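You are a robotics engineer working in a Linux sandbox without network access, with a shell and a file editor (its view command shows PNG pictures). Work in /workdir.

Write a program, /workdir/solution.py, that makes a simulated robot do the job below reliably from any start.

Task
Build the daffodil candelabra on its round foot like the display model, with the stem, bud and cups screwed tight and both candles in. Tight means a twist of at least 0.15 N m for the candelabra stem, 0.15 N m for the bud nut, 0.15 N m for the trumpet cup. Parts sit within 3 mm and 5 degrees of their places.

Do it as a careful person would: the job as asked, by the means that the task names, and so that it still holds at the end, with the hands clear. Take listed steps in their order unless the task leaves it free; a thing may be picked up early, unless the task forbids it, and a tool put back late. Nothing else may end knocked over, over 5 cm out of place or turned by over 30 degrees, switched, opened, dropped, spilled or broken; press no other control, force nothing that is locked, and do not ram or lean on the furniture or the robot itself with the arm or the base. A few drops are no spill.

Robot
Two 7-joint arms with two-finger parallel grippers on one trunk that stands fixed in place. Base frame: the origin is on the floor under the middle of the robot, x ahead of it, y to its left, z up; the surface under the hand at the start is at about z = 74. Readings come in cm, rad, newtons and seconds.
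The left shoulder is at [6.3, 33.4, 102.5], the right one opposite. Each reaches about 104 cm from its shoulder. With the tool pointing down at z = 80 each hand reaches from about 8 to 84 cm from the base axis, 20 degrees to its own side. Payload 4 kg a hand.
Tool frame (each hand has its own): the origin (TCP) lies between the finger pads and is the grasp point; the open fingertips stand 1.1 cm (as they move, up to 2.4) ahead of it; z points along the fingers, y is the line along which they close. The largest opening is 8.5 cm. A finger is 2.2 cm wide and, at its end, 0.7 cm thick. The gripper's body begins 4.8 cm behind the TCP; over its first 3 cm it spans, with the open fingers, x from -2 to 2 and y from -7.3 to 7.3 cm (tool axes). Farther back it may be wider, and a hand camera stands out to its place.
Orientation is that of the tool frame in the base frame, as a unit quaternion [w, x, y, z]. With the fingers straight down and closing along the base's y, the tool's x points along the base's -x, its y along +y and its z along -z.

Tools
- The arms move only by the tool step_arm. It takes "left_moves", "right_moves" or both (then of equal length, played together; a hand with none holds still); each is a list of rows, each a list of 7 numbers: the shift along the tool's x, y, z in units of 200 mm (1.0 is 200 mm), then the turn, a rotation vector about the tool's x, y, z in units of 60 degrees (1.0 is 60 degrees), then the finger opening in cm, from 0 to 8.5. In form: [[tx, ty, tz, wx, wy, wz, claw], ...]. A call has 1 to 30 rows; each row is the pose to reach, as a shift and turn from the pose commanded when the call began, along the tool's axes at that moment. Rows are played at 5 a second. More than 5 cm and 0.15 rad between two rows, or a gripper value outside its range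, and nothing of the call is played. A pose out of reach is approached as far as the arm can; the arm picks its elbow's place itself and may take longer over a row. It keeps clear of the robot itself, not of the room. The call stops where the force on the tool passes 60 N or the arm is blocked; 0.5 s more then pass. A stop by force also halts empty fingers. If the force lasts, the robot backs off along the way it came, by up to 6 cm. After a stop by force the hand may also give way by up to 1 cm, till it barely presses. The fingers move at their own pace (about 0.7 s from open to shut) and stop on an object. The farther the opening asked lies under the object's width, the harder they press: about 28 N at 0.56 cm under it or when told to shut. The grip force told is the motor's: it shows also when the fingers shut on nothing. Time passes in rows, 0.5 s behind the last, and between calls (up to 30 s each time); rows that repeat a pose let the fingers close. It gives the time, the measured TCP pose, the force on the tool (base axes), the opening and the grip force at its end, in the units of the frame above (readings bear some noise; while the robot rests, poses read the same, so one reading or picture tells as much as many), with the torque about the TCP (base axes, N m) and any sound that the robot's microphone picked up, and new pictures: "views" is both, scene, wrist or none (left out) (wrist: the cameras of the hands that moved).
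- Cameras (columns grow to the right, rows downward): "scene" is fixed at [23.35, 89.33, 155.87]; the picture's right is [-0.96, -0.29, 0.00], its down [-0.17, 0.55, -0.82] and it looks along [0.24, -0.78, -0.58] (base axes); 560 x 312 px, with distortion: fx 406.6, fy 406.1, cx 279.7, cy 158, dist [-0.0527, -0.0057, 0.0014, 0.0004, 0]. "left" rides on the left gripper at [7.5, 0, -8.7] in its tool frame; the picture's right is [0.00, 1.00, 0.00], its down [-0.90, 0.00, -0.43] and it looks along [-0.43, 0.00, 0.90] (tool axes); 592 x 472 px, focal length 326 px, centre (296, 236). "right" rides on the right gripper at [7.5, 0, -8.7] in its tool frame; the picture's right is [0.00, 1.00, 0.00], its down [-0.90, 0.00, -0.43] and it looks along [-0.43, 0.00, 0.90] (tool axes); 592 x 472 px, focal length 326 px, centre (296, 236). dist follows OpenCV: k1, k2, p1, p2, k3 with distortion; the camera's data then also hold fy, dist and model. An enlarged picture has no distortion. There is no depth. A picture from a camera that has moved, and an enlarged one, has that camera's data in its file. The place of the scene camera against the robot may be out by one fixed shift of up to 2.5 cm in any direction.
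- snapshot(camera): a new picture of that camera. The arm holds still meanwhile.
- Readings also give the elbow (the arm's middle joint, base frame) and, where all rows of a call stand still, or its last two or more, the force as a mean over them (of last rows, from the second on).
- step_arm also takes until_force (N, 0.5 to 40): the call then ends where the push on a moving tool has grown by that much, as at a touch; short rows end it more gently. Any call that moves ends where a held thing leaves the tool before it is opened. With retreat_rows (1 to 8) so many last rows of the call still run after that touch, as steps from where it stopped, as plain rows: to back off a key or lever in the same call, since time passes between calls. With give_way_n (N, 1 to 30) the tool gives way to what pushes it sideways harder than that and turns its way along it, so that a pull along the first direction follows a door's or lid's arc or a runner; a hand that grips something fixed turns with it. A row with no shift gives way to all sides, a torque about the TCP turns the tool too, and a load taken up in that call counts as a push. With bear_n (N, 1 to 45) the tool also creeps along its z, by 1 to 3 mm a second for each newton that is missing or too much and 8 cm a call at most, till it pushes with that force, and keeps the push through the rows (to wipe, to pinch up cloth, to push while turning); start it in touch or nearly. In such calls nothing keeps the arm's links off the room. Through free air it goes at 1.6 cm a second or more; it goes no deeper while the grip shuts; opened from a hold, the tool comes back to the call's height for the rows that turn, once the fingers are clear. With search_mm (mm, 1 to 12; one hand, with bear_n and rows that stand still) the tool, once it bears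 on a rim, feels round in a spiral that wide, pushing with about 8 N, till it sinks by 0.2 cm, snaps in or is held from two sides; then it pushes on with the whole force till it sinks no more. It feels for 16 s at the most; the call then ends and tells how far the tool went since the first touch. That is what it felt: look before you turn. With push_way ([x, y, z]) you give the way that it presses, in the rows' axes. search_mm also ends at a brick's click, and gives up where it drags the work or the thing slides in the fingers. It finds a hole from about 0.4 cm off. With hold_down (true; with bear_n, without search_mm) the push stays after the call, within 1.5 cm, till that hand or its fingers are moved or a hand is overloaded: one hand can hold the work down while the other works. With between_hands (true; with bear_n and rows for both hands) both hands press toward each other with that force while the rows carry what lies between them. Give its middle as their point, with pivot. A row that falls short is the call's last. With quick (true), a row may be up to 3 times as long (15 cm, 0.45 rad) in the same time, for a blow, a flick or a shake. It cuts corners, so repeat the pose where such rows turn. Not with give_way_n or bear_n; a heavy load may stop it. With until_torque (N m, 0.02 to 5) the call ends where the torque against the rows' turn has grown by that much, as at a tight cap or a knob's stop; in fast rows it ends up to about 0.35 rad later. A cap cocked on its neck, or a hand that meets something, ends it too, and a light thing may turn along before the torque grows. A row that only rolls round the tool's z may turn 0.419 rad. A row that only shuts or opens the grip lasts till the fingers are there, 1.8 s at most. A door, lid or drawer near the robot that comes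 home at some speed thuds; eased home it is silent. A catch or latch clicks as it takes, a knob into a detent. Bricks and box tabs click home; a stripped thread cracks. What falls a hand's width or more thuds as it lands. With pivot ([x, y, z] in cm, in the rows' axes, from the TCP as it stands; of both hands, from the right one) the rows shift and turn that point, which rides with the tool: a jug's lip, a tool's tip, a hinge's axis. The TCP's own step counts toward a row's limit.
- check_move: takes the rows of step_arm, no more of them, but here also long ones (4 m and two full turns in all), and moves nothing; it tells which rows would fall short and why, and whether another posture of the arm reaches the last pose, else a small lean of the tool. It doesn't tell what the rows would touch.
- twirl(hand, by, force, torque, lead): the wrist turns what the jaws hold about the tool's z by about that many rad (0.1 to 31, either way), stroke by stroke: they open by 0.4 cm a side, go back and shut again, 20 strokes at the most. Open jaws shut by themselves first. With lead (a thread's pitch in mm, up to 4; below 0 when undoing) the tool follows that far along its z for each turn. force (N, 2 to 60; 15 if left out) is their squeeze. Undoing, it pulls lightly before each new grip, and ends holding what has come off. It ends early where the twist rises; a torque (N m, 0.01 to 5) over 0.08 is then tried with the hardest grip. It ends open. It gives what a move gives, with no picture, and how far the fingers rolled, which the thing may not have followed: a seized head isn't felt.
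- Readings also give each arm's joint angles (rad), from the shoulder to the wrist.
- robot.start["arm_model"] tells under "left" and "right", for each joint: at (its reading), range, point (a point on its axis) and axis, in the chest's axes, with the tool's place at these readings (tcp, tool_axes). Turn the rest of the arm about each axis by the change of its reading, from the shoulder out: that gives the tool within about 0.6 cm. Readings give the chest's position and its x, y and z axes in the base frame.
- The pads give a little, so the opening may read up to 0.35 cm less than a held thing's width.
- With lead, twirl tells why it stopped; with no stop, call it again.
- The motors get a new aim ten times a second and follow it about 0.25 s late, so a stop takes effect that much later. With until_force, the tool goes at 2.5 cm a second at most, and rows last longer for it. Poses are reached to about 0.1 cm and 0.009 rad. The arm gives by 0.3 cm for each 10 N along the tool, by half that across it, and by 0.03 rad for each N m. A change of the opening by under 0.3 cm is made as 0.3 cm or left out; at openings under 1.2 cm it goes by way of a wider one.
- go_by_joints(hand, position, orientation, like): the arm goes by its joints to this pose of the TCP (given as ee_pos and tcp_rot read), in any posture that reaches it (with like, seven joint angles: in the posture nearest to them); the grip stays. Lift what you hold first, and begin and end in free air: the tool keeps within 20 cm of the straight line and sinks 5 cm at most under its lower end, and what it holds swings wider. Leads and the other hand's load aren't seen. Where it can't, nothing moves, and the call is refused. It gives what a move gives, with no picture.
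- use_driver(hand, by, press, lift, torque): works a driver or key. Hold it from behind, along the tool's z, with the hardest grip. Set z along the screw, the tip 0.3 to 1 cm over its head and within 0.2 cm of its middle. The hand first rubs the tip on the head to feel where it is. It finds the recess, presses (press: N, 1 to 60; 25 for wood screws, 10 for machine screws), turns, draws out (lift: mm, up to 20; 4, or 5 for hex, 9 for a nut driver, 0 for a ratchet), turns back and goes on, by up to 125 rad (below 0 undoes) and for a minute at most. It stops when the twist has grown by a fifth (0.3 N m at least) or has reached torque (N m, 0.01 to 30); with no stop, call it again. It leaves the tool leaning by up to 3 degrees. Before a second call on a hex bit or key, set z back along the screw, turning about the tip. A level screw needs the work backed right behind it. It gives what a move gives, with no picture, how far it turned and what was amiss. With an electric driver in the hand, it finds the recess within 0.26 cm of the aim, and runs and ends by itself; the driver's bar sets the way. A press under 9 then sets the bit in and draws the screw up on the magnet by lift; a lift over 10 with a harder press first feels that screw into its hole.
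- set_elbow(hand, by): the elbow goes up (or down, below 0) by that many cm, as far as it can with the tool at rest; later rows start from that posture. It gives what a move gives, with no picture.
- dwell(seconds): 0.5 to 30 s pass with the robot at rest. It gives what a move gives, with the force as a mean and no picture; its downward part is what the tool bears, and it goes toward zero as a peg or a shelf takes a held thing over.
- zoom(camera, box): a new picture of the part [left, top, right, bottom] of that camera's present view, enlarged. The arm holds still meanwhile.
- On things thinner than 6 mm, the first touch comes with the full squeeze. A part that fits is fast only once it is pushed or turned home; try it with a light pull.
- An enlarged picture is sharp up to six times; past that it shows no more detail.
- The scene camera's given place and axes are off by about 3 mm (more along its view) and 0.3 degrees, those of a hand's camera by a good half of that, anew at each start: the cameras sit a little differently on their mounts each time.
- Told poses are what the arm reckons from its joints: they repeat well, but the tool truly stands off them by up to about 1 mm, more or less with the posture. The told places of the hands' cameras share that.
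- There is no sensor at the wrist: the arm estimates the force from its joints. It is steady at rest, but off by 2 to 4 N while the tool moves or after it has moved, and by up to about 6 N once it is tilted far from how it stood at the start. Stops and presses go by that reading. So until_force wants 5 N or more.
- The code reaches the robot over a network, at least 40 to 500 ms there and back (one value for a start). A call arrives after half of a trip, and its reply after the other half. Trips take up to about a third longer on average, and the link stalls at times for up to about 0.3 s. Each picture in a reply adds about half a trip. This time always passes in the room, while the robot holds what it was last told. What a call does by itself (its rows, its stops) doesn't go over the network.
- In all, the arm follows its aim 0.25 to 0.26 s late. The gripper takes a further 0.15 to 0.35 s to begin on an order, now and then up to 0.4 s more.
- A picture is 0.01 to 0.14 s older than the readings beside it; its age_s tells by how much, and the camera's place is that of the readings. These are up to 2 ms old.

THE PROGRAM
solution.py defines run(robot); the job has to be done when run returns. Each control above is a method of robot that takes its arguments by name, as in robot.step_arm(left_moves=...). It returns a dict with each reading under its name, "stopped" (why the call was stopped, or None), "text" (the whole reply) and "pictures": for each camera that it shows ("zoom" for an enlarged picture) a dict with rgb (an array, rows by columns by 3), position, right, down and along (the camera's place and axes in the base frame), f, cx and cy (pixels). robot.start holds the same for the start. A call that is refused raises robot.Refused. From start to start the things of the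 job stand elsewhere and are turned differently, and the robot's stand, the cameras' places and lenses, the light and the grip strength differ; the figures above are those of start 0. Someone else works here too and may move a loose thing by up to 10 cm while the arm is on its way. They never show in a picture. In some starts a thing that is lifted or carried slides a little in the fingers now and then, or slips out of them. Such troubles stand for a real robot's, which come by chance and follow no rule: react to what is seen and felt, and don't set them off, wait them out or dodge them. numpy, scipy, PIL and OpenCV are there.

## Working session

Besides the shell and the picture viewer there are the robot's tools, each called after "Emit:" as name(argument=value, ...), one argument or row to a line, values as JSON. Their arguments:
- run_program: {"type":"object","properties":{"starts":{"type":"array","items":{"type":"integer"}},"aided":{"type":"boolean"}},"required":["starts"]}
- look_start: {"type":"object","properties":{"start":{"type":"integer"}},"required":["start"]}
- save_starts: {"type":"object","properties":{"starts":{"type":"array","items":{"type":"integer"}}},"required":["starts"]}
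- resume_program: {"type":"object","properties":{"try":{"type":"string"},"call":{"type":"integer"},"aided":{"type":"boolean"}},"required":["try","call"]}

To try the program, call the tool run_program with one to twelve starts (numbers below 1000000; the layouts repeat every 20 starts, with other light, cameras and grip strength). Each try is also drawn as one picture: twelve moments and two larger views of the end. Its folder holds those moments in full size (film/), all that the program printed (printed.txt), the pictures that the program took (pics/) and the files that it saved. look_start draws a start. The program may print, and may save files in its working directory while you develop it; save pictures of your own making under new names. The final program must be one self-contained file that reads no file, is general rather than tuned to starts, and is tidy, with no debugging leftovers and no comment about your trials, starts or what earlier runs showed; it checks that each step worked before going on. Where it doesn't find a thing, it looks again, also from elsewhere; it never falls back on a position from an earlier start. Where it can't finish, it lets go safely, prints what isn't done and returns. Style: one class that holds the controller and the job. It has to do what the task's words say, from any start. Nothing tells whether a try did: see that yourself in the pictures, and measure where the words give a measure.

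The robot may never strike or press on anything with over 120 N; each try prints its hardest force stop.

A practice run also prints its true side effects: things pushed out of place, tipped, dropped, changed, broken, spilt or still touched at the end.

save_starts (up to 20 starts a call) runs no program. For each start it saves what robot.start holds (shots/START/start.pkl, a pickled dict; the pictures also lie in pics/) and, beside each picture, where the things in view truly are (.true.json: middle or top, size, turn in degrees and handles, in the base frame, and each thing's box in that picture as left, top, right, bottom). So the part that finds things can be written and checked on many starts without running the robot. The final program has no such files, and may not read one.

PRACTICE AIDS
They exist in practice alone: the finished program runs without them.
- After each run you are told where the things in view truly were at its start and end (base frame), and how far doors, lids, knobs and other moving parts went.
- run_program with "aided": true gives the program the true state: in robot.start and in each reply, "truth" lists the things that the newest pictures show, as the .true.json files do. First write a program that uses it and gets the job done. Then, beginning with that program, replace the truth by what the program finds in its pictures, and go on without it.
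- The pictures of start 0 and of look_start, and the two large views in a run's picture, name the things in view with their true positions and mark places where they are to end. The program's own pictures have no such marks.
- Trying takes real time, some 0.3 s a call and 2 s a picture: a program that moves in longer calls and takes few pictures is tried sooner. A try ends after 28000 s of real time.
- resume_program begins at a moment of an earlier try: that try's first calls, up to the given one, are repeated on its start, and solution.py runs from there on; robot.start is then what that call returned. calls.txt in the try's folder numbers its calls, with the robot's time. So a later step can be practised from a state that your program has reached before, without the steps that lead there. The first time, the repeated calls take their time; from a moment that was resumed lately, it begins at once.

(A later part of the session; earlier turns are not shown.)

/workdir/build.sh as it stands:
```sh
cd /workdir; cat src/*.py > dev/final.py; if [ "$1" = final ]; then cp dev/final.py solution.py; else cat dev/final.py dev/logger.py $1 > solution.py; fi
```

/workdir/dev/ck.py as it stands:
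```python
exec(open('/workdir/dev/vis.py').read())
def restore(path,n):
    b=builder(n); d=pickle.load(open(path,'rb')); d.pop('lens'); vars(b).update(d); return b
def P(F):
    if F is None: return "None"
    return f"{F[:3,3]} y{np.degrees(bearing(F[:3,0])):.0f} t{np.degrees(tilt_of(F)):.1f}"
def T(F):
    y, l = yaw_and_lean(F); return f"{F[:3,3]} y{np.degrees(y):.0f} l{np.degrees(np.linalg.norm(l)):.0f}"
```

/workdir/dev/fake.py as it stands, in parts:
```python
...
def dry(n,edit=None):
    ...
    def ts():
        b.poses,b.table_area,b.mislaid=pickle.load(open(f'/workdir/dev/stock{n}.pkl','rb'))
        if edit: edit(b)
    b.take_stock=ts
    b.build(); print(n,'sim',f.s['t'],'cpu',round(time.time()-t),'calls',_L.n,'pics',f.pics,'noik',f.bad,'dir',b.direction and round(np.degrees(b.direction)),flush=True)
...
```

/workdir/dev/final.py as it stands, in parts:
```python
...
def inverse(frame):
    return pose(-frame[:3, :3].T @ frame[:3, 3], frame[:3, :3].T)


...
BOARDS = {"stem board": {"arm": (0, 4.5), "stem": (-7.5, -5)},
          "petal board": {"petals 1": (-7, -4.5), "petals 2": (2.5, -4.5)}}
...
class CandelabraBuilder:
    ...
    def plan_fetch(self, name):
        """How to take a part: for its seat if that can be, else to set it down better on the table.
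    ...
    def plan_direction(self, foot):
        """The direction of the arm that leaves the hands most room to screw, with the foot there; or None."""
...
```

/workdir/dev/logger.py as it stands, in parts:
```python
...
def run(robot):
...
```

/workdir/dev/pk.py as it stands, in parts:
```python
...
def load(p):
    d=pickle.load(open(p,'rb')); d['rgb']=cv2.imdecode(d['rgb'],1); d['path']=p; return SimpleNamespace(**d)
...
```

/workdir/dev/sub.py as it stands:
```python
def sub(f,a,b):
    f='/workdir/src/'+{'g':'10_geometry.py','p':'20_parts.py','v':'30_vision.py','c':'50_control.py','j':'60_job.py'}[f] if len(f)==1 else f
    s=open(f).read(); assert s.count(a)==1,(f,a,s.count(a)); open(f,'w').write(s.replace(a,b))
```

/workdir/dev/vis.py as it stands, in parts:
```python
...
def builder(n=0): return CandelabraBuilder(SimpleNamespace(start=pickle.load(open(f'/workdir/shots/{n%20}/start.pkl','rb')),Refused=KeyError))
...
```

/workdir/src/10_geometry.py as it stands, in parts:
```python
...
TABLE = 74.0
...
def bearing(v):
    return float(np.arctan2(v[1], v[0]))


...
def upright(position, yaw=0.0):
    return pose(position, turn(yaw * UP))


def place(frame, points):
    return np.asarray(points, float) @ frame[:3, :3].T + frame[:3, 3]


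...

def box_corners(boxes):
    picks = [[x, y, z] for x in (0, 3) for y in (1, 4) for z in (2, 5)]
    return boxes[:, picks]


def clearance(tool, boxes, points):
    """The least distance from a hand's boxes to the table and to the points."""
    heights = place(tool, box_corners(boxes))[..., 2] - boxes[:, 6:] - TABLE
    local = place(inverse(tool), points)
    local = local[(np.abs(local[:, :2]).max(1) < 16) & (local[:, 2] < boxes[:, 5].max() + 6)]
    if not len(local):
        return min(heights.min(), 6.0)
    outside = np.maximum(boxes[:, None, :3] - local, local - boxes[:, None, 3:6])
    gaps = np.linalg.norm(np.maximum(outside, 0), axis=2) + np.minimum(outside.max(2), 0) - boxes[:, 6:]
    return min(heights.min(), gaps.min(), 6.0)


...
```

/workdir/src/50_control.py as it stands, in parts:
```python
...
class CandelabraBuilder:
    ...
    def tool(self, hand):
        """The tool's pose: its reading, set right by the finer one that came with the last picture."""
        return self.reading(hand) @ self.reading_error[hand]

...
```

```bash
cd /workdir && python - <<'E'
exec(open('dev/sub.py').read())
sub('g','''def clearance(tool, boxes, points):
    """The least distance from a hand's boxes to the table and to the points."""
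    heights = place(tool, box_corners(boxes))[..., 2] - boxes[:, 6:] - TABLE
    local = place(inverse(tool), points)
    local = local[(np.abs(local[:, :2]).max(1) < 16) & (local[:, 2] < boxes[:, 5].max() + 6)]
    if not len(local):
        return min(heights.min(), 6.0)
    outside = np.maximum(boxes[:, None, :3] - local, local - boxes[:, None, 3:6])
    gaps = np.linalg.norm(np.maximum(outside, 0), axis=2) + np.minimum(outside.max(2), 0) - boxes[:, 6:]
    return min(heights.min(), gaps.min(), 6.0)
''','''def clearance(tool, boxes, points, enough=2.5):
    """The least distance from a hand's boxes to the table and to the points, as far as it matters."""
    low, high, rounding = (np.float32(part.T[..., None]) for part in (boxes[:, :3], boxes[:, 3:6], boxes[:, 6]))
    lowest = np.minimum(boxes[:, :3] * tool[2, :3], boxes[:, 3:6] * tool[2, :3]).sum(1) - boxes[:, 6] + tool[2, 3]
    local = np.float32(tool[:3, :3].T @ points.T - (tool[:3, 3] @ tool[:3, :3])[:, None])
    near = np.all((local > (low - rounding).min(1) - enough) & (local < (high + rounding).max(1) + enough), axis=0)
    local = np.compress(near, local, axis=1)[:, None]
    outside = np.maximum(low - local, local - high)
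    gaps = np.sqrt(np.sum(np.maximum(outside, 0) ** 2, axis=0)) + np.minimum(outside.max(0), 0) - rounding
    return float(min(lowest.min() - TABLE, gaps.min(initial=enough)))
''')
sub('g','''def box_corners(boxes):
    picks = [[x, y, z] for x in (0, 3) for y in (1, 4) for z in (2, 5)]
    return boxes[:, picks]


''','')
E
grep -n box_corners src/*; export OMP_NUM_THREADS=1; python - <<'E'
exec(open('/workdir/dev/ck.py').read())
import cProfile,pstats
b=builder(3); b.poses,b.table_area,b.mislaid=pickle.load(open('dev/stock3.pkl','rb'))
cProfile.run("b.direction=b.plan_direction(b.poses['foot'])","/tmp/p"); pstats.Stats("/tmp/p").sort_stats("cumtime").print_stats(12); print(b.direction)
cProfile.run("b.plan_fetch('collar');b.plan_fetch('bud')","/tmp/p"); pstats.Stats("/tmp/p").sort_stats("cumtime").print_stats(6)
E
```

```text
Sat Dec 26 18:57:12 2026    /tmp/p

         6215732 function calls (6195084 primitive calls) in 12.672 seconds

   Ordered by: cumulative time
   List reduced from 170 to 12 due to restriction <12>

   ncalls  tottime  percall  cumtime  percall filename:lineno(function)
        1    0.000    0.000   12.672   12.672 {built-in method builtins.exec}
        1    0.000    0.000   12.672   12.672 <string>:1(<module>)
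        1    0.002    0.002   12.672   12.672 <string>:678(plan_direction)
       45    0.056    0.001   12.662    0.281 <string>:647(plan_screwing)
       90    0.309    0.003    6.940    0.077 <string>:629(holds)
    26271    3.990    0.000    5.472    0.000 <string>:176(clearance)
    21362    0.153    0.000    2.678    0.000 <string>:251(effort)
      743    0.003    0.000    2.610    0.004 <string>:263(reaches)
      743    0.002    0.000    2.607    0.004 {built-in method builtins.all}
     1846    0.005    0.000    2.606    0.001 <string>:264(<genexpr>)
     1103    0.213    0.000    2.601    0.002 <string>:132(elbow_up_joints)
    22296    0.047    0.000    2.460    0.000 <string>:127(wrist_roll)


0.2617993877991494
Sat Dec 26 18:57:14 2026    /tmp/p

         396276 function calls (394266 primitive calls) in 1.277 seconds

   Ordered by: cumulative time
   List reduced from 178 to 6 due to restriction <6>

   ncalls  tottime  percall  cumtime  percall filename:lineno(function)
        1    0.000    0.000    1.277    1.277 {built-in method builtins.exec}
        1    0.000    0.000    1.276    1.276 <string>:1(<module>)
        2    0.000    0.000    1.276    0.638 <string>:611(plan_fetch)
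        3    0.008    0.003    1.038    0.346 <string>:570(plan_pick)
4127/2117    0.005    0.000    0.679    0.000 {built-in method builtins.min}
     2346    0.442    0.000    0.594    0.000 <string>:176(clearance)
```

```bash
cd /workdir && python - <<'E'
exec(open('dev/sub.py').read())
sub('/workdir/dev/fake.py',"        if edit: edit(b)\n","""        for k in('petals 1','petals 2'):
            F=b.poses[k]
            if F[2,3]<76.3 and 'petal board' in b.poses: b.poses[k]=upright(min([place(b.poses['petal board'],(*p,2.6)) for p in BOARDS['petal board'].values()],key=lambda p:np.linalg.norm(p-F[:3,3])),bearing(F[:3,0]))
        if edit: edit(b)
""")
E
export OMP_NUM_THREADS=1; (nohup python dev/fake.py 0 1 2 3 4 5 6 7 8 9 10 11 12 13 14 15 16 17 18 19 > /tmp/dry.txt 2>&1 &); bash build.sh
```

```text
(no output)
```

Emit:
run_program(
  starts=[1,7,11],
  aided=true,
)

```text
start 1: the program ran to its end; ended at 1140 s after 601 calls; force stops 0; side effects: none; picture: runs/012_start1/film.png
truly, at the start (base frame, cm): candelabra foot middle [47.8, 6.0, 76.3], turned 81.0 degrees; leaf collar middle [24.9, 36.4, 76.1], turned 49.0 degrees; candelabra arm middle [50.7, 29.4, 78.6], turned -108.0 degrees; petal ring middle [31.3, -10.9, 77.0], turned -89.0 degrees; lilac candle middle [53.1, -6.1, 79.8], turned -76.0 degrees; petal ring middle [31.4, -20.4, 77.0], turned -89.0 degrees; lilac candle middle [54.7, -12.5, 79.8], turned -76.0 degrees; candelabra stem middle [43.9, 39.5, 80.8], turned -108.0 degrees; bud nut middle [52.8, -25.9, 75.2], turned -64.0 degrees; trumpet cup middle [39.1, -23.5, 77.3], turned 163.0 degrees; trumpet cup middle [29.6, 1.0, 75.9], turned 34.0 degrees; candle block middle [53.9, -9.3, 75.3], turned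 -76.0 degrees; finished display model middle [71.5, -0.1, 92.1], turned -109.0 degrees; parts board middle [35.9, -17.8, 75.5], turned -89.0 degrees; parts board middle [46.4, 30.8, 76.4], turned -108.0 degrees; display riser middle [71.5, -0.1, 76.5], turned -109.0 degrees
truly, at the end (base frame, cm): candelabra foot middle [47.2, 5.5, 76.3], turned 74.0 degrees; leaf collar middle [47.3, 5.5, 78.5], turned -41.0 degrees; candelabra arm middle [47.3, 5.6, 87.1], turned 151.0 degrees; petal ring middle [31.3, -10.9, 77.0], turned -89.0 degrees; lilac candle middle [53.1, -6.1, 79.8], turned -76.0 degrees; petal ring middle [40.3, 9.4, 88.7], turned -105.0 degrees; lilac candle middle [54.7, -12.5, 79.8], turned -76.0 degrees; candelabra stem middle [47.2, 5.5, 83.2], turned -159.0 degrees; bud nut middle [47.2, 5.5, 89.8], turned -41.0 degrees; trumpet cup middle [39.1, -23.5, 77.3], turned 163.0 degrees; trumpet cup middle [29.6, 1.0, 75.9], turned 34.0 degrees; parts board middle [46.4, 30.8, 76.4], turned -108.0 degrees; parts board middle [35.9, -17.8, 75.5], turned -89.0 degrees
collar: the right arm has no way there
stem: the right arm was stopped
bud: the right arm was stopped
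bud: the left arm was stopped
bud: the right arm was stopped
Stopped: the petals 1 is nowhere to be seen
Not done: petals 1, cup 1, petals 2, cup 2, candle 1, candle 2

start 7: the program ran to its end; ended at 1403 s after 839 calls; force stops 0; side effects: none; picture: runs/012_start7/film.png
truly, at the start (base frame, cm): candelabra foot middle [45.0, -1.6, 76.3], turned -29.0 degrees; leaf collar middle [26.8, -11.6, 76.1], turned 19.0 degrees; candelabra arm middle [39.4, 20.5, 78.6], turned -105.0 degrees; petal ring middle [34.5, -22.0, 77.0], turned -90.0 degrees; lilac candle middle [60.4, -13.4, 79.8], turned -84.0 degrees; petal ring middle [34.5, -31.5, 77.0], turned -90.0 degrees; lilac candle middle [61.1, -19.9, 79.8], turned -84.0 degrees; candelabra stem middle [32.2, 30.1, 80.8], turned -105.0 degrees; bud nut middle [47.2, -31.2, 76.7], turned 151.0 degrees; trumpet cup middle [57.3, 3.1, 75.9], turned 11.0 degrees; trumpet cup middle [27.5, -20.2, 75.9], turned -4.0 degrees; finished display model middle [72.7, -4.4, 92.1], turned -90.0 degrees; parts board middle [35.1, 21.6, 76.4], turned -105.0 degrees; parts board middle [39.0, -29.0, 75.5], turned -90.0 degrees; display riser middle [72.7, -4.4, 76.5], turned -90.0 degrees; candle block middle [60.7, -16.6, 75.3], turned -84.0 degrees
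truly, at the end (base frame, cm): candelabra foot middle [44.8, -2.3, 76.3], turned -31.0 degrees; leaf collar middle [44.8, -2.3, 78.5], turned -18.0 degrees; candelabra arm middle [44.8, -2.2, 87.1], turned -23.0 degrees; petal ring middle [52.2, -5.4, 88.7], turned -143.0 degrees; lilac candle middle [52.2, -5.3, 95.1], turned -126.0 degrees; petal ring middle [37.5, 0.9, 88.7], turned -144.0 degrees; lilac candle middle [37.5, 1.0, 95.1], turned -16.0 degrees; candelabra stem middle [44.8, -2.3, 83.2], turned -164.0 degrees; bud nut middle [44.8, -2.3, 89.8], turned -100.0 degrees; trumpet cup middle [52.1, -5.4, 90.7], turned -31.0 degrees; trumpet cup middle [37.4, 1.0, 90.7], turned -54.0 degrees; parts board middle [39.0, -29.0, 75.5], turned -90.0 degrees; parts board middle [35.1, 21.6, 76.4], turned -105.0 degrees
stem: the left arm was stopped
cup 1: the left arm was stopped
cup 1: the left arm was stopped
cup 1: the left arm was stopped
The candelabra is built.

start 11: the program ran to its end; ended at 1021 s after 639 calls; force stops 0; side effects: none; picture: runs/012_start11/film.png
truly, at the start (base frame, cm): candelabra foot middle [34.7, 6.8, 76.3], turned -78.0 degrees; leaf collar middle [67.8, 6.3, 76.1], turned -69.0 degrees; candelabra arm middle [64.1, 22.9, 78.6], turned -76.0 degrees; petal ring middle [45.5, -19.6, 77.0], turned -88.0 degrees; lilac candle middle [70.3, -14.5, 79.8], turned -111.0 degrees; petal ring middle [45.8, -29.0, 77.0], turned -88.0 degrees; lilac candle middle [68.0, -20.7, 79.8], turned -111.0 degrees; candelabra stem middle [53.1, 27.9, 80.8], turned -76.0 degrees; bud nut middle [35.6, -17.2, 75.2], turned -107.0 degrees; trumpet cup middle [60.1, -8.8, 75.9], turned 94.0 degrees; trumpet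 cup middle [60.2, -1.1, 75.9], turned -20.0 degrees; parts board middle [50.2, -26.4, 75.5], turned -88.0 degrees; parts board middle [59.8, 21.8, 76.4], turned -76.0 degrees; candle block middle [69.1, -17.6, 75.3], turned -111.0 degrees; finished display model middle [82.8, -0.9, 92.1], turned -91.0 degrees
truly, at the end (base frame, cm): candelabra foot middle [34.1, 5.0, 76.3], turned -108.0 degrees; candelabra arm middle [34.1, 5.1, 87.1], turned -3.0 degrees; lilac candle middle [70.3, -14.5, 79.8], turned -111.0 degrees; petal ring middle [45.8, -29.0, 77.0], turned -88.0 degrees; lilac candle middle [68.0, -20.7, 79.8], turned -111.0 degrees; trumpet cup middle [60.2, -1.1, 75.9], turned -20.0 degrees; parts board middle [50.2, -26.4, 75.5], turned -88.0 degrees
collar: it is no longer where it was
stem: the right arm was stopped
bud: the right arm was stopped
bud: the right arm was stopped
petals 1: the left arm has no way there
Stopped: the cup 1 is nowhere to be seen
Not done: cup 1, petals 2, cup 2, candle 1, candle 2
```

```bash
cd /workdir; cat /tmp/dry.txt | cut -c1-200; sed -n 1,150p runs/012_start1/log.txt | cut -c1-230
```

```text
The candelabra is built.
0 sim 801.5 cpu 43 calls 605 pics 116 noik 0 dir 150
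The candelabra is built.
1 sim 800.6 cpu 49 calls 607 pics 116 noik 0 dir 150
  26.8 #22    TIGHT ROUTE [2.5 2.5 2.5 2.5 2.5 2.5 2.3 0.9 2.3 2.5 2.5 2.5]
The candelabra is built.
2 sim 777.2 cpu 63 calls 595 pics 116 noik 0 dir 0.0
 214.6 #182   ROUTE NOIK 4 [ 52.99 -10.8   86.36] y172 l24
 225.9 #189   ROUTE NOIK 4 [51.87 -7.56 83.12] y-177 l32
 566.6 #431   ROUTE NOIK 1 [ 54.63  -8.21 104.  ] y125 l0
The candelabra is built.
3 sim 826.9 cpu 29 calls 634 pics 120 noik 0 dir 15
 777.2 #0   ROUTE NOIK 1 [ 44.49 -30.96 106.03] y-8 l0
 267.2 #219   TIGHT ROUTE [2.5 2.5 2.  0.4 1.3 1.4 1.5 1.1 2.1 0.8 1.  2.5 2.5 2.5 2.5 2.5 2.5 2.5 2.  0.4 0.8 1.5 2.5 2.5 2.5 2.5 2.5 2.5 1.2]
The candelabra is built.
4 sim 798.2 cpu 34 calls 609 pics 116 noik 0 dir 135
The candelabra is built.
5 sim 800.0 cpu 39 calls 615 pics 120 noik 0 dir 30
bud: there is no way to grip it
bud: there is no way to grip it
bud: there is no way to grip it
bud: there is no way to grip it
bud: there is no way to grip it
bud: there is no way to grip it
bud: there is no way to grip it
bud: there is no way to grip it
bud: there is no way to grip it
bud: there is no way to grip it
bud: there is no way to grip it
bud: there is no way to grip it
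bud: there is no way to grip it
bud: there is no way to grip it
Stopped: bud: there is no way to grip it
Not done: bud, petals 1, cup 1, petals 2, cup 2, candle 1, candle 2
6 sim 301.9 cpu 38 calls 291 pics 61 noik 0 dir 135
 299.6 #289 install RAISED LookupError('bud: there is no way to grip it')
The candelabra is built.
7 sim 790.5 cpu 31 calls 601 pics 116 noik 0 dir 165
The candelabra is built.
8 sim 758.7 cpu 34 calls 575 pics 112 noik 0 dir 0.0
 709.5 #527   ROUTE NOIK 2 [ 53.55 -22.04 104.  ] y-73 l17
The candelabra is built.
9 sim 824.0 cpu 32 calls 632 pics 120 noik 0 dir 150
Stopped: cup 2: it doesn't sit right
Not done: cup 2, candle 1, candle 2
10 sim 896.0 cpu 96 calls 750 pics 141 noik 0 dir 0.0
 255.2 #207   ROUTE NOIK 6 [ 60.8    0.23 104.  ] y126 l0
 269.4 #219   ROUTE NOIK 2 [60.64  4.5  94.59] y107 l35
 466.0 #351   ROUTE NOIK 3 [62.97  1.98 96.99] y-162 l0
 470.4 #357   ROUTE NOIK 3 [68.53 -5.85 94.31] y-162 l1
 477.0 #363    ROUTE NOIK 2 [66.5  -3.54 97.54] y-162 l2
 892.4 #747 install RAISED LookupError("cup 2: it doesn't sit right")
The candelabra is built.
11 sim 775.4 cpu 25 calls 599 pics 116 noik 0 dir 30
The candelabra is built.
12 sim 770.7 cpu 29 calls 592 pics 116 noik 0 dir 0.0
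 198.7 #168   ROUTE NOIK 2 [64.43 -1.03 95.28] y125 l0
 203.1 #174   TIGHT ROUTE [ 2.5  2.5  2.5  2.5  2.5  2.5  2.5  2.5  2.5  2.5  2.5  2.5  2.5  2.5  2.5  2.2  1.1  0.5 -0.6 -0.1  1.8]
 212.3 #180   TIGHT ROUTE [-0.  -0.2  1.4  2.5  2.5  2.5  2.5  2.5  2.5  2.5  2.5  2.5  2.5  2.5  2.5  2.5  2.5  2.5  2.5  2.5  2.5  2.5  2.5  2.5  2.5  2.5  2.5  2.5  2.
 212.3 #180   ROUTE NOIK 6 [ 62.16  -6.03 106.24] y65 l62
cup 1: there is no way to grip it
cup 1: there is no way to grip it
cup 1: there is no way to grip it
cup 1: there is no way to grip it
cup 1: there is no way to grip it
cup 1: there is no way to grip it
cup 1: there is no way to grip it
cup 1: there is no way to grip it
cup 1: there is no way to grip it
cup 1: there is no way to grip it
cup 1: there is no way to grip it
cup 1: there is no way to grip it
cup 1: there is no way to grip it
cup 1: there is no way to grip it
Stopped: cup 1: there is no way to grip it
Not done: cup 1, petals 2, cup 2, candle 1, candle 2
13 sim 511.0 cpu 36 calls 433 pics 87 noik 0 dir 30
 508.3 #431 install RAISED LookupError('cup 1: there is no way to grip it')
The candelabra is built.
14 sim 789.6 cpu 34 calls 619 pics 120 noik 0 dir 0.0
 761.5 #586    ROUTE NOIK 4 [ 59.34   0.33 105.66] y-152 l0
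 775.6 #598    ROUTE NOIK 1 [ 61.42  -4.44 106.7 ] y-152 l0
 779.5 #605    ROUTE NOIK 1 [ 54.55   6.29 106.41] y-152 l0
 783.1 #611    ROUTE NOIK 1 [ 54.55   6.29 106.4 ] y-152 l0
The candelabra is built.
15 sim 833.3 cpu 33 calls 637 pics 120 noik 0 dir 30
 246.9 #205   ROUTE NOIK 4 [ 46.15 -16.52 104.  ] y120 l0
 479.1 #365    TIGHT ROUTE [-0.1  0.2 -0.1  0.1  1.6  2.5  2.5  2.5  2.5  2.4  2.4  2.5  2.5  2.5]
 607.2 #447    ROUTE NOIK 1 [ 27.51 -25.22 107.37] y90 l1
The candelabra is built.
16 sim 789.0 cpu 33 calls 604 pics 116 noik 0 dir 135
   6.1 #2   ROUTE NOIK 1 [ 44.63 -29.94 102.68] y-5 l0
bud: there is no way to grip it
bud: there is no way to grip it
bud: there is no way to grip it
bud: there is no way to grip it
bud: there is no way to grip it
bud: there is no way to grip it
bud: there is no way to grip it
bud: there is no way to grip it
bud: there is no way to grip it
bud: there is no way to grip it
bud: there is no way to grip it
bud: there is no way to grip it
bud: there is no way to grip it
bud: there is no way to grip it
Stopped: bud: there is no way to grip it
Not done: bud, petals 1, cup 1, petals 2, cup 2, candle 1, candle 2
17 sim 304.3 cpu 49 calls 289 pics 61 noik 0 dir 0.0
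 301.6 #287 install RAISED LookupError('bud: there is no way to grip it')
The candelabra is built.
18 sim 791.7 cpu 30 calls 605 pics 116 noik 0 dir 30
 227.1 #187   ROUTE NOIK 1 [ 61.58 -13.3   80.85] y179 l33
 233.3 #193   ROUTE NOIK 8 [ 64.04 -14.36  80.34] y175 l38
 747.7 #557   ROUTE NOIK 4 [ 64.92  12.03 106.36] y164 l0
 752.5 #563   ROUTE NOIK 1 [64.67 -2.97 90.95] y162 l0
 758.3 #569    ROUTE NOIK 5 [72.22  1.36 94.97] y162 l10
The candelabra is built.
19 sim 778.9 cpu 28 calls 598 pics 116 noik 0 dir 0.0
 581.1 #446    ROUTE NOIK 7 [71.76  7.13 87.  ] y171 l2
   0.0 #0 take_stock  v1
   0.0 #0  travel right [ 47. -32. 113.] y-90 l0
   3.4 #4  calibrate -> right [ 0.14 -0.06  0.11] cpu0.4
   3.4 #5  travel left [ 48.   8. 113.] y0 l0
   7.4 #9  calibrate -> left [ 0.07 -0.    0.15] cpu0.3
   7.4 #10  travel left [ 47.  10. 113.] y90 l0
  12.5 #13  travel left [ 47.  32. 113.] y90 l0
  15.3 #16  travel right [ 47. -10. 113.] y-90 l0
  18.2 #19  spot -> riser [71.47 -0.1  73.83] y70 t0.0 cpu2.3
  18.2 #19  spot -> board 1 [ 35.76 -17.8   74.01] y91 t0.0 cpu3.8
  18.2 #19  spot -> board 2 [46.39 30.84 73.85] y72 t0.0 cpu2.8
  18.2 #19  spot -> candle block [53.77 -9.26 74.02] y103 t0.0 cpu1.1
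  18.2 #19  spot -> foot [47.77  6.   74.  ] y1 t0.0 cpu0.7
  18.2 #19  spot -> arm [50.71 29.5  77.59] y72 t1.2 cpu18.5
  18.2 #19  spot -> stem [43.92 39.58 75.32] y0 t0.5 cpu1.2
  18.2 #19  spot -> collar [24.89 36.46 73.96] y48 t1.3 cpu1.0
  18.2 #19  spot -> petals 1 [ 31.24 -20.38  76.64] y31 t1.5 cpu3.6
  18.2 #19  spot -> petals 2 [ 31.13 -10.88  76.66] y31 t1.6 cpu2.8
  18.2 #19  spot -> candle 1 [53.3  -6.31 74.59] y-0 t1.9 cpu0.7
  18.2 #19  spot -> candle 2 [ 54.79 -12.85  74.57] y0 t1.9 cpu0.7
  18.2 #19  spot -> cup 1 [ 39.1  -23.54  75.31] y12 t1.0 cpu0.7
  18.2 #19  spot -> cup 2 [29.46  1.06 74.01] y7 t1.4 cpu0.7
  18.2 #19  spot -> bud [ 52.75 -23.82  75.9 ] y-2 t108.2 cpu2.2
  18.2 #19 take_stock -> mislaid set() ['petal board', 'stem board'] cpu44.0
  18.2 #19 install =========== collar
  18.2 #19  find foot v10
  18.2 #19   travel right [ 32. -42. 104.] y151 l0
  53.0 #21   travel left [41.3   8.04 83.76] y90 l0
  56.1 #24   travel left [54.3   8.04 83.76] y90 l0
  58.6 #27    best_fit -> foot sup 0.68 of 1 cpu0.1
  58.6 #27   match -> foot [47.8   6.03 73.96] y-1 t0.0 ERR[-0.    0.03  0.01] true [47.8, 6.0, 76.3] y81.0 t0 cpu0.1
  58.6 #27  plan_direction -> 150.0 cpu11.5
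  58.6 #27  height_on_seat collar v12 (checkpoint 27)
  58.6 #27  height_on_seat -> None [24.89 36.46 73.96] y48 t1.3 ERR[-0.03  0.02 -0.04] true [24.9, 36.4, 76.1] y49.0 t0 cpu0.0
  58.6 #27  find collar v12
  58.6 #27   plan_fetch -> right [24.9  36.43 76.76] y-132 l13 for_seat True cpu0.5
  58.6 #27   travel left [ 32.  42. 104.] y-151 l0
  75.5 #29   travel right [28.82 28.89 82.92] y-112 l0
  80.3 #32   travel right [16.76 33.74 82.92] y-112 l0
  80.3 #33   check_move right hand would fall short: row 4 (row 4: the arm would meet the robot's body; short by 2.2 cm and 0.0 rad; no clear posture reaches the last pose from here; it does with the tool turned by [0.192, 0.489, 
  80.3 #33   unwind right
  88.8 #35    go_by_joints right None
  88.8 #36   check_move right hand would fall short: row 20, 21 (row 20: the arm would meet the robot's body; short by 3.0 cm and 0.052 rad; no clear posture reaches the last pose from here; it does with the tool turned by [0.192,
  88.8 #36   travel RAISED RuntimeError('the right arm has no way there')
  88.8 #36  find RAISED RuntimeError('the right arm has no way there')
  88.8 #36  draw_back 
  88.8 #36  height_on_seat collar v13 (checkpoint 36)
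  88.8 #36  height_on_seat -> None [24.89 36.46 73.96] y48 t1.3 ERR[-0.03  0.02 -0.04] true [24.9, 36.4, 76.1] y49.0 t0 cpu0.0
  88.8 #36  find collar v13
  88.8 #36   plan_fetch -> right [24.9  36.43 76.76] y-132 l13 for_seat True cpu0.7
  88.8 #36   travel right [26.   28.   82.92] y-132 l0
  95.6 #39   travel right [16.32 36.68 82.92] y-132 l0
  98.3 #42    best_fit -> collar sup 0.75 of 1 cpu0.0
  98.3 #42    best_fit -> collar sup 0.75 of 2 cpu0.1
  98.3 #42   match -> collar [24.76 36.41 74.12] y49 t0.1 ERR[-0.14  0.01  0.12] true [24.9, 36.4, 76.1] y49.0 t0 cpu1.4
  98.3 #42  plan_fetch -> right [24.52 36.14 76.69] y-131 l12 for_seat True cpu0.4
  98.3 #42  pick collar v15
  98.3 #42   travel right [23.91 35.43 81.09] y-131 l12
 103.1 #45   best_fit -> collar sup 0.90 of 1 cpu0.0
 106.2 #46   step right {'until_force': 10} [24.56 36.19 76.78] y-131 l12 F [0.2, -0.8, 0.5] tz 0.19 w 4.03   
 109.4 #48  pick -> w 3.0 grip 33.7 cpu0.1
 109.4 #48  insert collar v16
 109.4 #48   find foot v16
 109.4 #48    travel right [49.3  12.71 85.77] y150 l0
 113.2 #51    travel right [42.79  1.45 85.77] y150 l0
 115.7 #54     best_fit -> foot sup 0.76 of 1 cpu0.1
 115.7 #54    match -> foot [47.71  5.92 74.11] y-1 t0.1 ERR[-0.09 -0.08  0.16] true [47.8, 6.0, 76.3] y81.0 t0 cpu0.1
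 115.7 #54   travel right [47.44  6.08 84.66] y150 l12
 118.1 #56   measure_load collar v18
 118.1 #57    fit sup 0.85 moved [-0.01  0.01 -0.05]
 118.1 #57   measure_load -> [47.71  5.95 81.96] y-30 t0.6 inhand [-0.1   0.    1.87] ERR[-0.1   0.03  0.06] true [47.8, 5.9, 84.0] y-30.0 t1 cpu0.1
 118.1 #57   best_fit -> foot sup 0.86 of 1 cpu0.0
 118.1 #57    fit sup 0.76 moved [-0.    0.   -0.02]
 118.1 #57   stud_point -> [47.71  5.92 76.49] vs seat [-0.    0.01 -0.02] cpu0.1
 120.4 #58   measure_load collar v19
 120.4 #59    fit sup 0.85 moved [ 0.02 -0.01  0.02]
 120.4 #59   measure_load -> [47.76  5.94 79.15] y-30 t0.5 inhand [-0.08  0.    1.86] ERR[-0.16  0.04  0.05] true [47.9, 5.9, 81.2] y-30.0 t0 cpu0.1
 128.5 #62   step right {'until_force': 6} [47.48  6.08 79.12] y150 l12 F [-2.1, 1.1, 3.0] tz 0.16 w 3.0   
 128.5 #62   release [47.72  5.92 76.44] y-30 t0.3 off [ 0.02 -0.   -0.06]
 131.7 #64  height_on_seat collar v20 (checkpoint 64)
 131.7 #64   find foot v20
 131.7 #64    travel right [49.21 12.59 85.47] y150 l0
 134.8 #68    travel right [42.7   1.34 85.47] y150 l0
 137.4 #71     best_fit -> foot sup 0.78 of 1 cpu0.1
 137.4 #71    match -> foot [47.72  5.93 74.13] y-1 t0.1 ERR[-0.08 -0.07  0.18] true [47.8, 6.0, 76.3] y81.0 t0 cpu0.1
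 137.4 #71   best_fit -> collar sup 0.76 of 1 cpu0.1
 137.4 #71    fit sup 0.81 moved [-0.    0.01  0.  ]
 137.4 #71   stud_point -> [47.72  5.94 76.54] vs seat [0.   0.01 0.  ] cpu0.1
 137.4 #71  height_on_seat -> -0.044755642713127486 [47.72  5.93 76.53] y-30 t0.0 ERR[-0.18 -0.07  0.13] true [47.9, 6.0, 78.5] y-30.0 t0 cpu0.5
 137.4 #71 install =========== stem
 137.4 #71  height_on_seat stem v22 (checkpoint 71)
 137.4 #71  height_on_seat -> None [43.92 39.58 75.32] y0 t0.5 ERR[-0.02  0.06 -0.08] true [43.9, 39.5, 80.8] y-108.0 t0 cpu0.0
 137.4 #71  find stem v22
 137.4 #71   plan_fetch -> left [43.85 39.54 84.52] y-168 l0 for_seat True cpu0.1
 137.4 #71   travel right [ 32. -42. 104.] y151 l0
 142.6 #73   travel left [40.55 45.53 88.58] y-168 l0
 144.7 #76   travel left [43.21 32.81 88.58] y-168 l0
 147.8 #79    best_fit -> stem sup 0.69 of 1 cpu0.0
 147.8 #79    best_fit -> stem sup 0.69 of 2 cpu0.1
 147.8 #79   match -> stem [43.83 39.59 75.39] y-1 t0.1 ERR[-0.06  0.09 -0.01] true [43.9, 39.5, 80.8] y-108.0 t0 cpu0.9
 147.8 #79  plan_fetch -> left [43.85 39.59 84.58] y-166 l0 for_seat True cpu0.1
 147.8 #79  pick stem v24
 147.8 #79   travel left [43.86 39.59 89.08] y-166 l0
 151.2 #82   best_fit -> stem sup 0.77 of 1 cpu0.0
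 154.3 #83   step left {'until_force': 10} [43.84 39.57 84.58] y-167 l0 F [0.0, -0.1, 0.2] tz 0.05 w 4.07   
 157.8 #85  pick -> w 2.25 grip 33.8 cpu0.1
 157.8 #85  insert stem v25
 157.8 #85   find foot v25
 157.8 #85    travel left [48.8  12.69 86.64] y154 l0
 162.2 #88    travel left [43.    1.05 86.64] y154 l0
 165.8 #91     best_fit -> foot sup 0.68 of 1 cpu0.2
 165.8 #91    match -> foot [47.82  6.05 73.95] y-1 t0.3 ERR[0.03 0.06 0.  ] true [47.8, 6.0, 76.3] y81.0 t0 cpu0.2
 165.8 #91   travel left [47.82  6.05 91.05] y153 l0
 168.7 #93   measure_load stem v27
 168.7 #94    fit sup 0.81 moved [-0.05 -0.02 -0.04]
 168.7 #94   measure_load -> [47.76  6.1  81.76] y-41 t0.3 inhand [-0.06  0.    1.04] ERR[-0.05  0.12 -0.04] true [47.8, 6.0, 87.2] y-148.0 t0 cpu0.1
 168.7 #94   best_fit -> foot sup 0.72 of 1 cpu0.1
 168.7 #94    fit sup 0.71 moved [-0.01  0.    0.01]
 168.7 #94   stud_point -> [47.81  6.06 77.77] vs seat [-0.01  0.    0.01] cpu0.1
 171.0 #95   measure_load stem v28
 171.0 #96    fit sup 0.81 moved [ 0.01 -0.01  0.01]
 171.0 #96   measure_load -> [47.86  6.03 79.06] y-41 t0.2 inhand [-0.05  0.    1.02] ERR[-0.05  0.11 -0.14] true [47.9, 5.9, 84.6] y-148.0 t0 cpu0.1
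 176.3 #99   step left {'until_force': 6} [47.82  6.05 87.29] y153 l1 F [0.2, 0.3, -0.5] tz 0.11 w 2.25   
 176.3 #99   release [47.8   6.13 78.07] y-41 t0.3 off [-0.01  0.07 -0.08]
 179.3 #101  height_on_seat stem v29 (checkpoint 101)
 179.3 #101   find foot v29
 179.3 #101    travel left [43.11  1.18 91.01] y153 l0
 183.4 #105    travel left [48.91 12.81 91.01] y153 l0
 186.3 #108     best_fit -> foot sup 0.68 of 1 cpu0.2
 186.3 #108    match -> foot [47.83  6.07 73.97] y-1 t0.2 ERR[0.04 0.08 0.02] true [47.8, 6.0, 76.3] y81.0 t0 cpu0.2
 186.3 #108   best_fit -> stem sup 0.74 of 1 cpu0.1
 186.3 #108    fit sup 0.63 moved [0.01 0.03 0.09]
 186.3 #108   stud_point -> [47.84  6.1  77.85] vs seat [0.01 0.03 0.09] cpu0.1
 186.3 #108  height_on_seat -> 0.2610751875369033 [47.83  6.07 78.03] y-41 t0.0 ERR[ 0.03  0.07 -0.17] true [47.8, 6.0, 83.6] y-148.0 t0 cpu0.6
 186.3 #108  screw stem v31
 186.3 #108   travel left [ 32.  42. 104.] y-151 l0
 190.8 #110   travel right [47.83  6.07 91.72] y-87 l0
 199.1 #113   step right {'until_force': 10} [47.8   5.97 87.15] y-87 l0 F [-0.4, 1.6, 1.8] tz 0.13 w 3.89   
 199.1 #113   hold_foot left [50.94  9.77 76.82] y50 l62 | right [47.83  6.07 87.22] y-87 l0 sweep 90
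 199.1 #113    travel left [53.51 12.84 80.82] y50 l62
 210.9 #117    step left {'bear_n': 25, 'hold_down': True, 'push_way': [-0.883984034675706, -0.0028405155050109975, 0.4675084575813854]} [51.17  9.79 76.86] y50 l63 F [-0.6, 3.1, 25.3] tz -0.07 w 4.83   
 210.9 #117   hold_foot -> [0.23 0.02 0.05] cpu0.1
 216.0 #121    fit sup 0.71 moved [-0.17 -0.11  0.19]
 216.0 #121   centre_on -> [-0.16 -0.09  0.19] ERR[-0.12 -0.02  0.02] true [47.8, 6.0, 83.6] y-148.0 t0 cpu0.2
 267.9 #136    step right {'until_torque': 0.4} [47.92  6.01 87.07] y-177 l0 F [4.1, 0.6, 2.1] tz 0.04 w 2.25   
 272.4 #138   guarded_stroke -> 90 twist -0.04 cpu0.0
 277.8 #140    step right {'until_torque': 0.4} [47.91  5.99 87.04] y-177 l0 F [5.0, 0.2, 2.3] tz 0.1 w 2.25   
 282.7 #142   guarded_stroke -> 90 twist 0.03 cpu0.0
 290.6 #144    step right {'until_torque': 0.4} [47.7   5.96 86.96] y-172 l0 F [1.9, -1.5, 1.1] tz -0.04 w 2.25 stopped in row 16 (left hand): the held thing left the tool; the commanded pose is now the measured one  
 294.7 #147    step right {} [47.67  5.97 87.  ] y-148 l0 F [0.1, -1.8, 3.1] tz 0.14 w 3.23 stopped in row 2 (left hand): the held thing left the tool; the commanded pose is now the measured one  
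```

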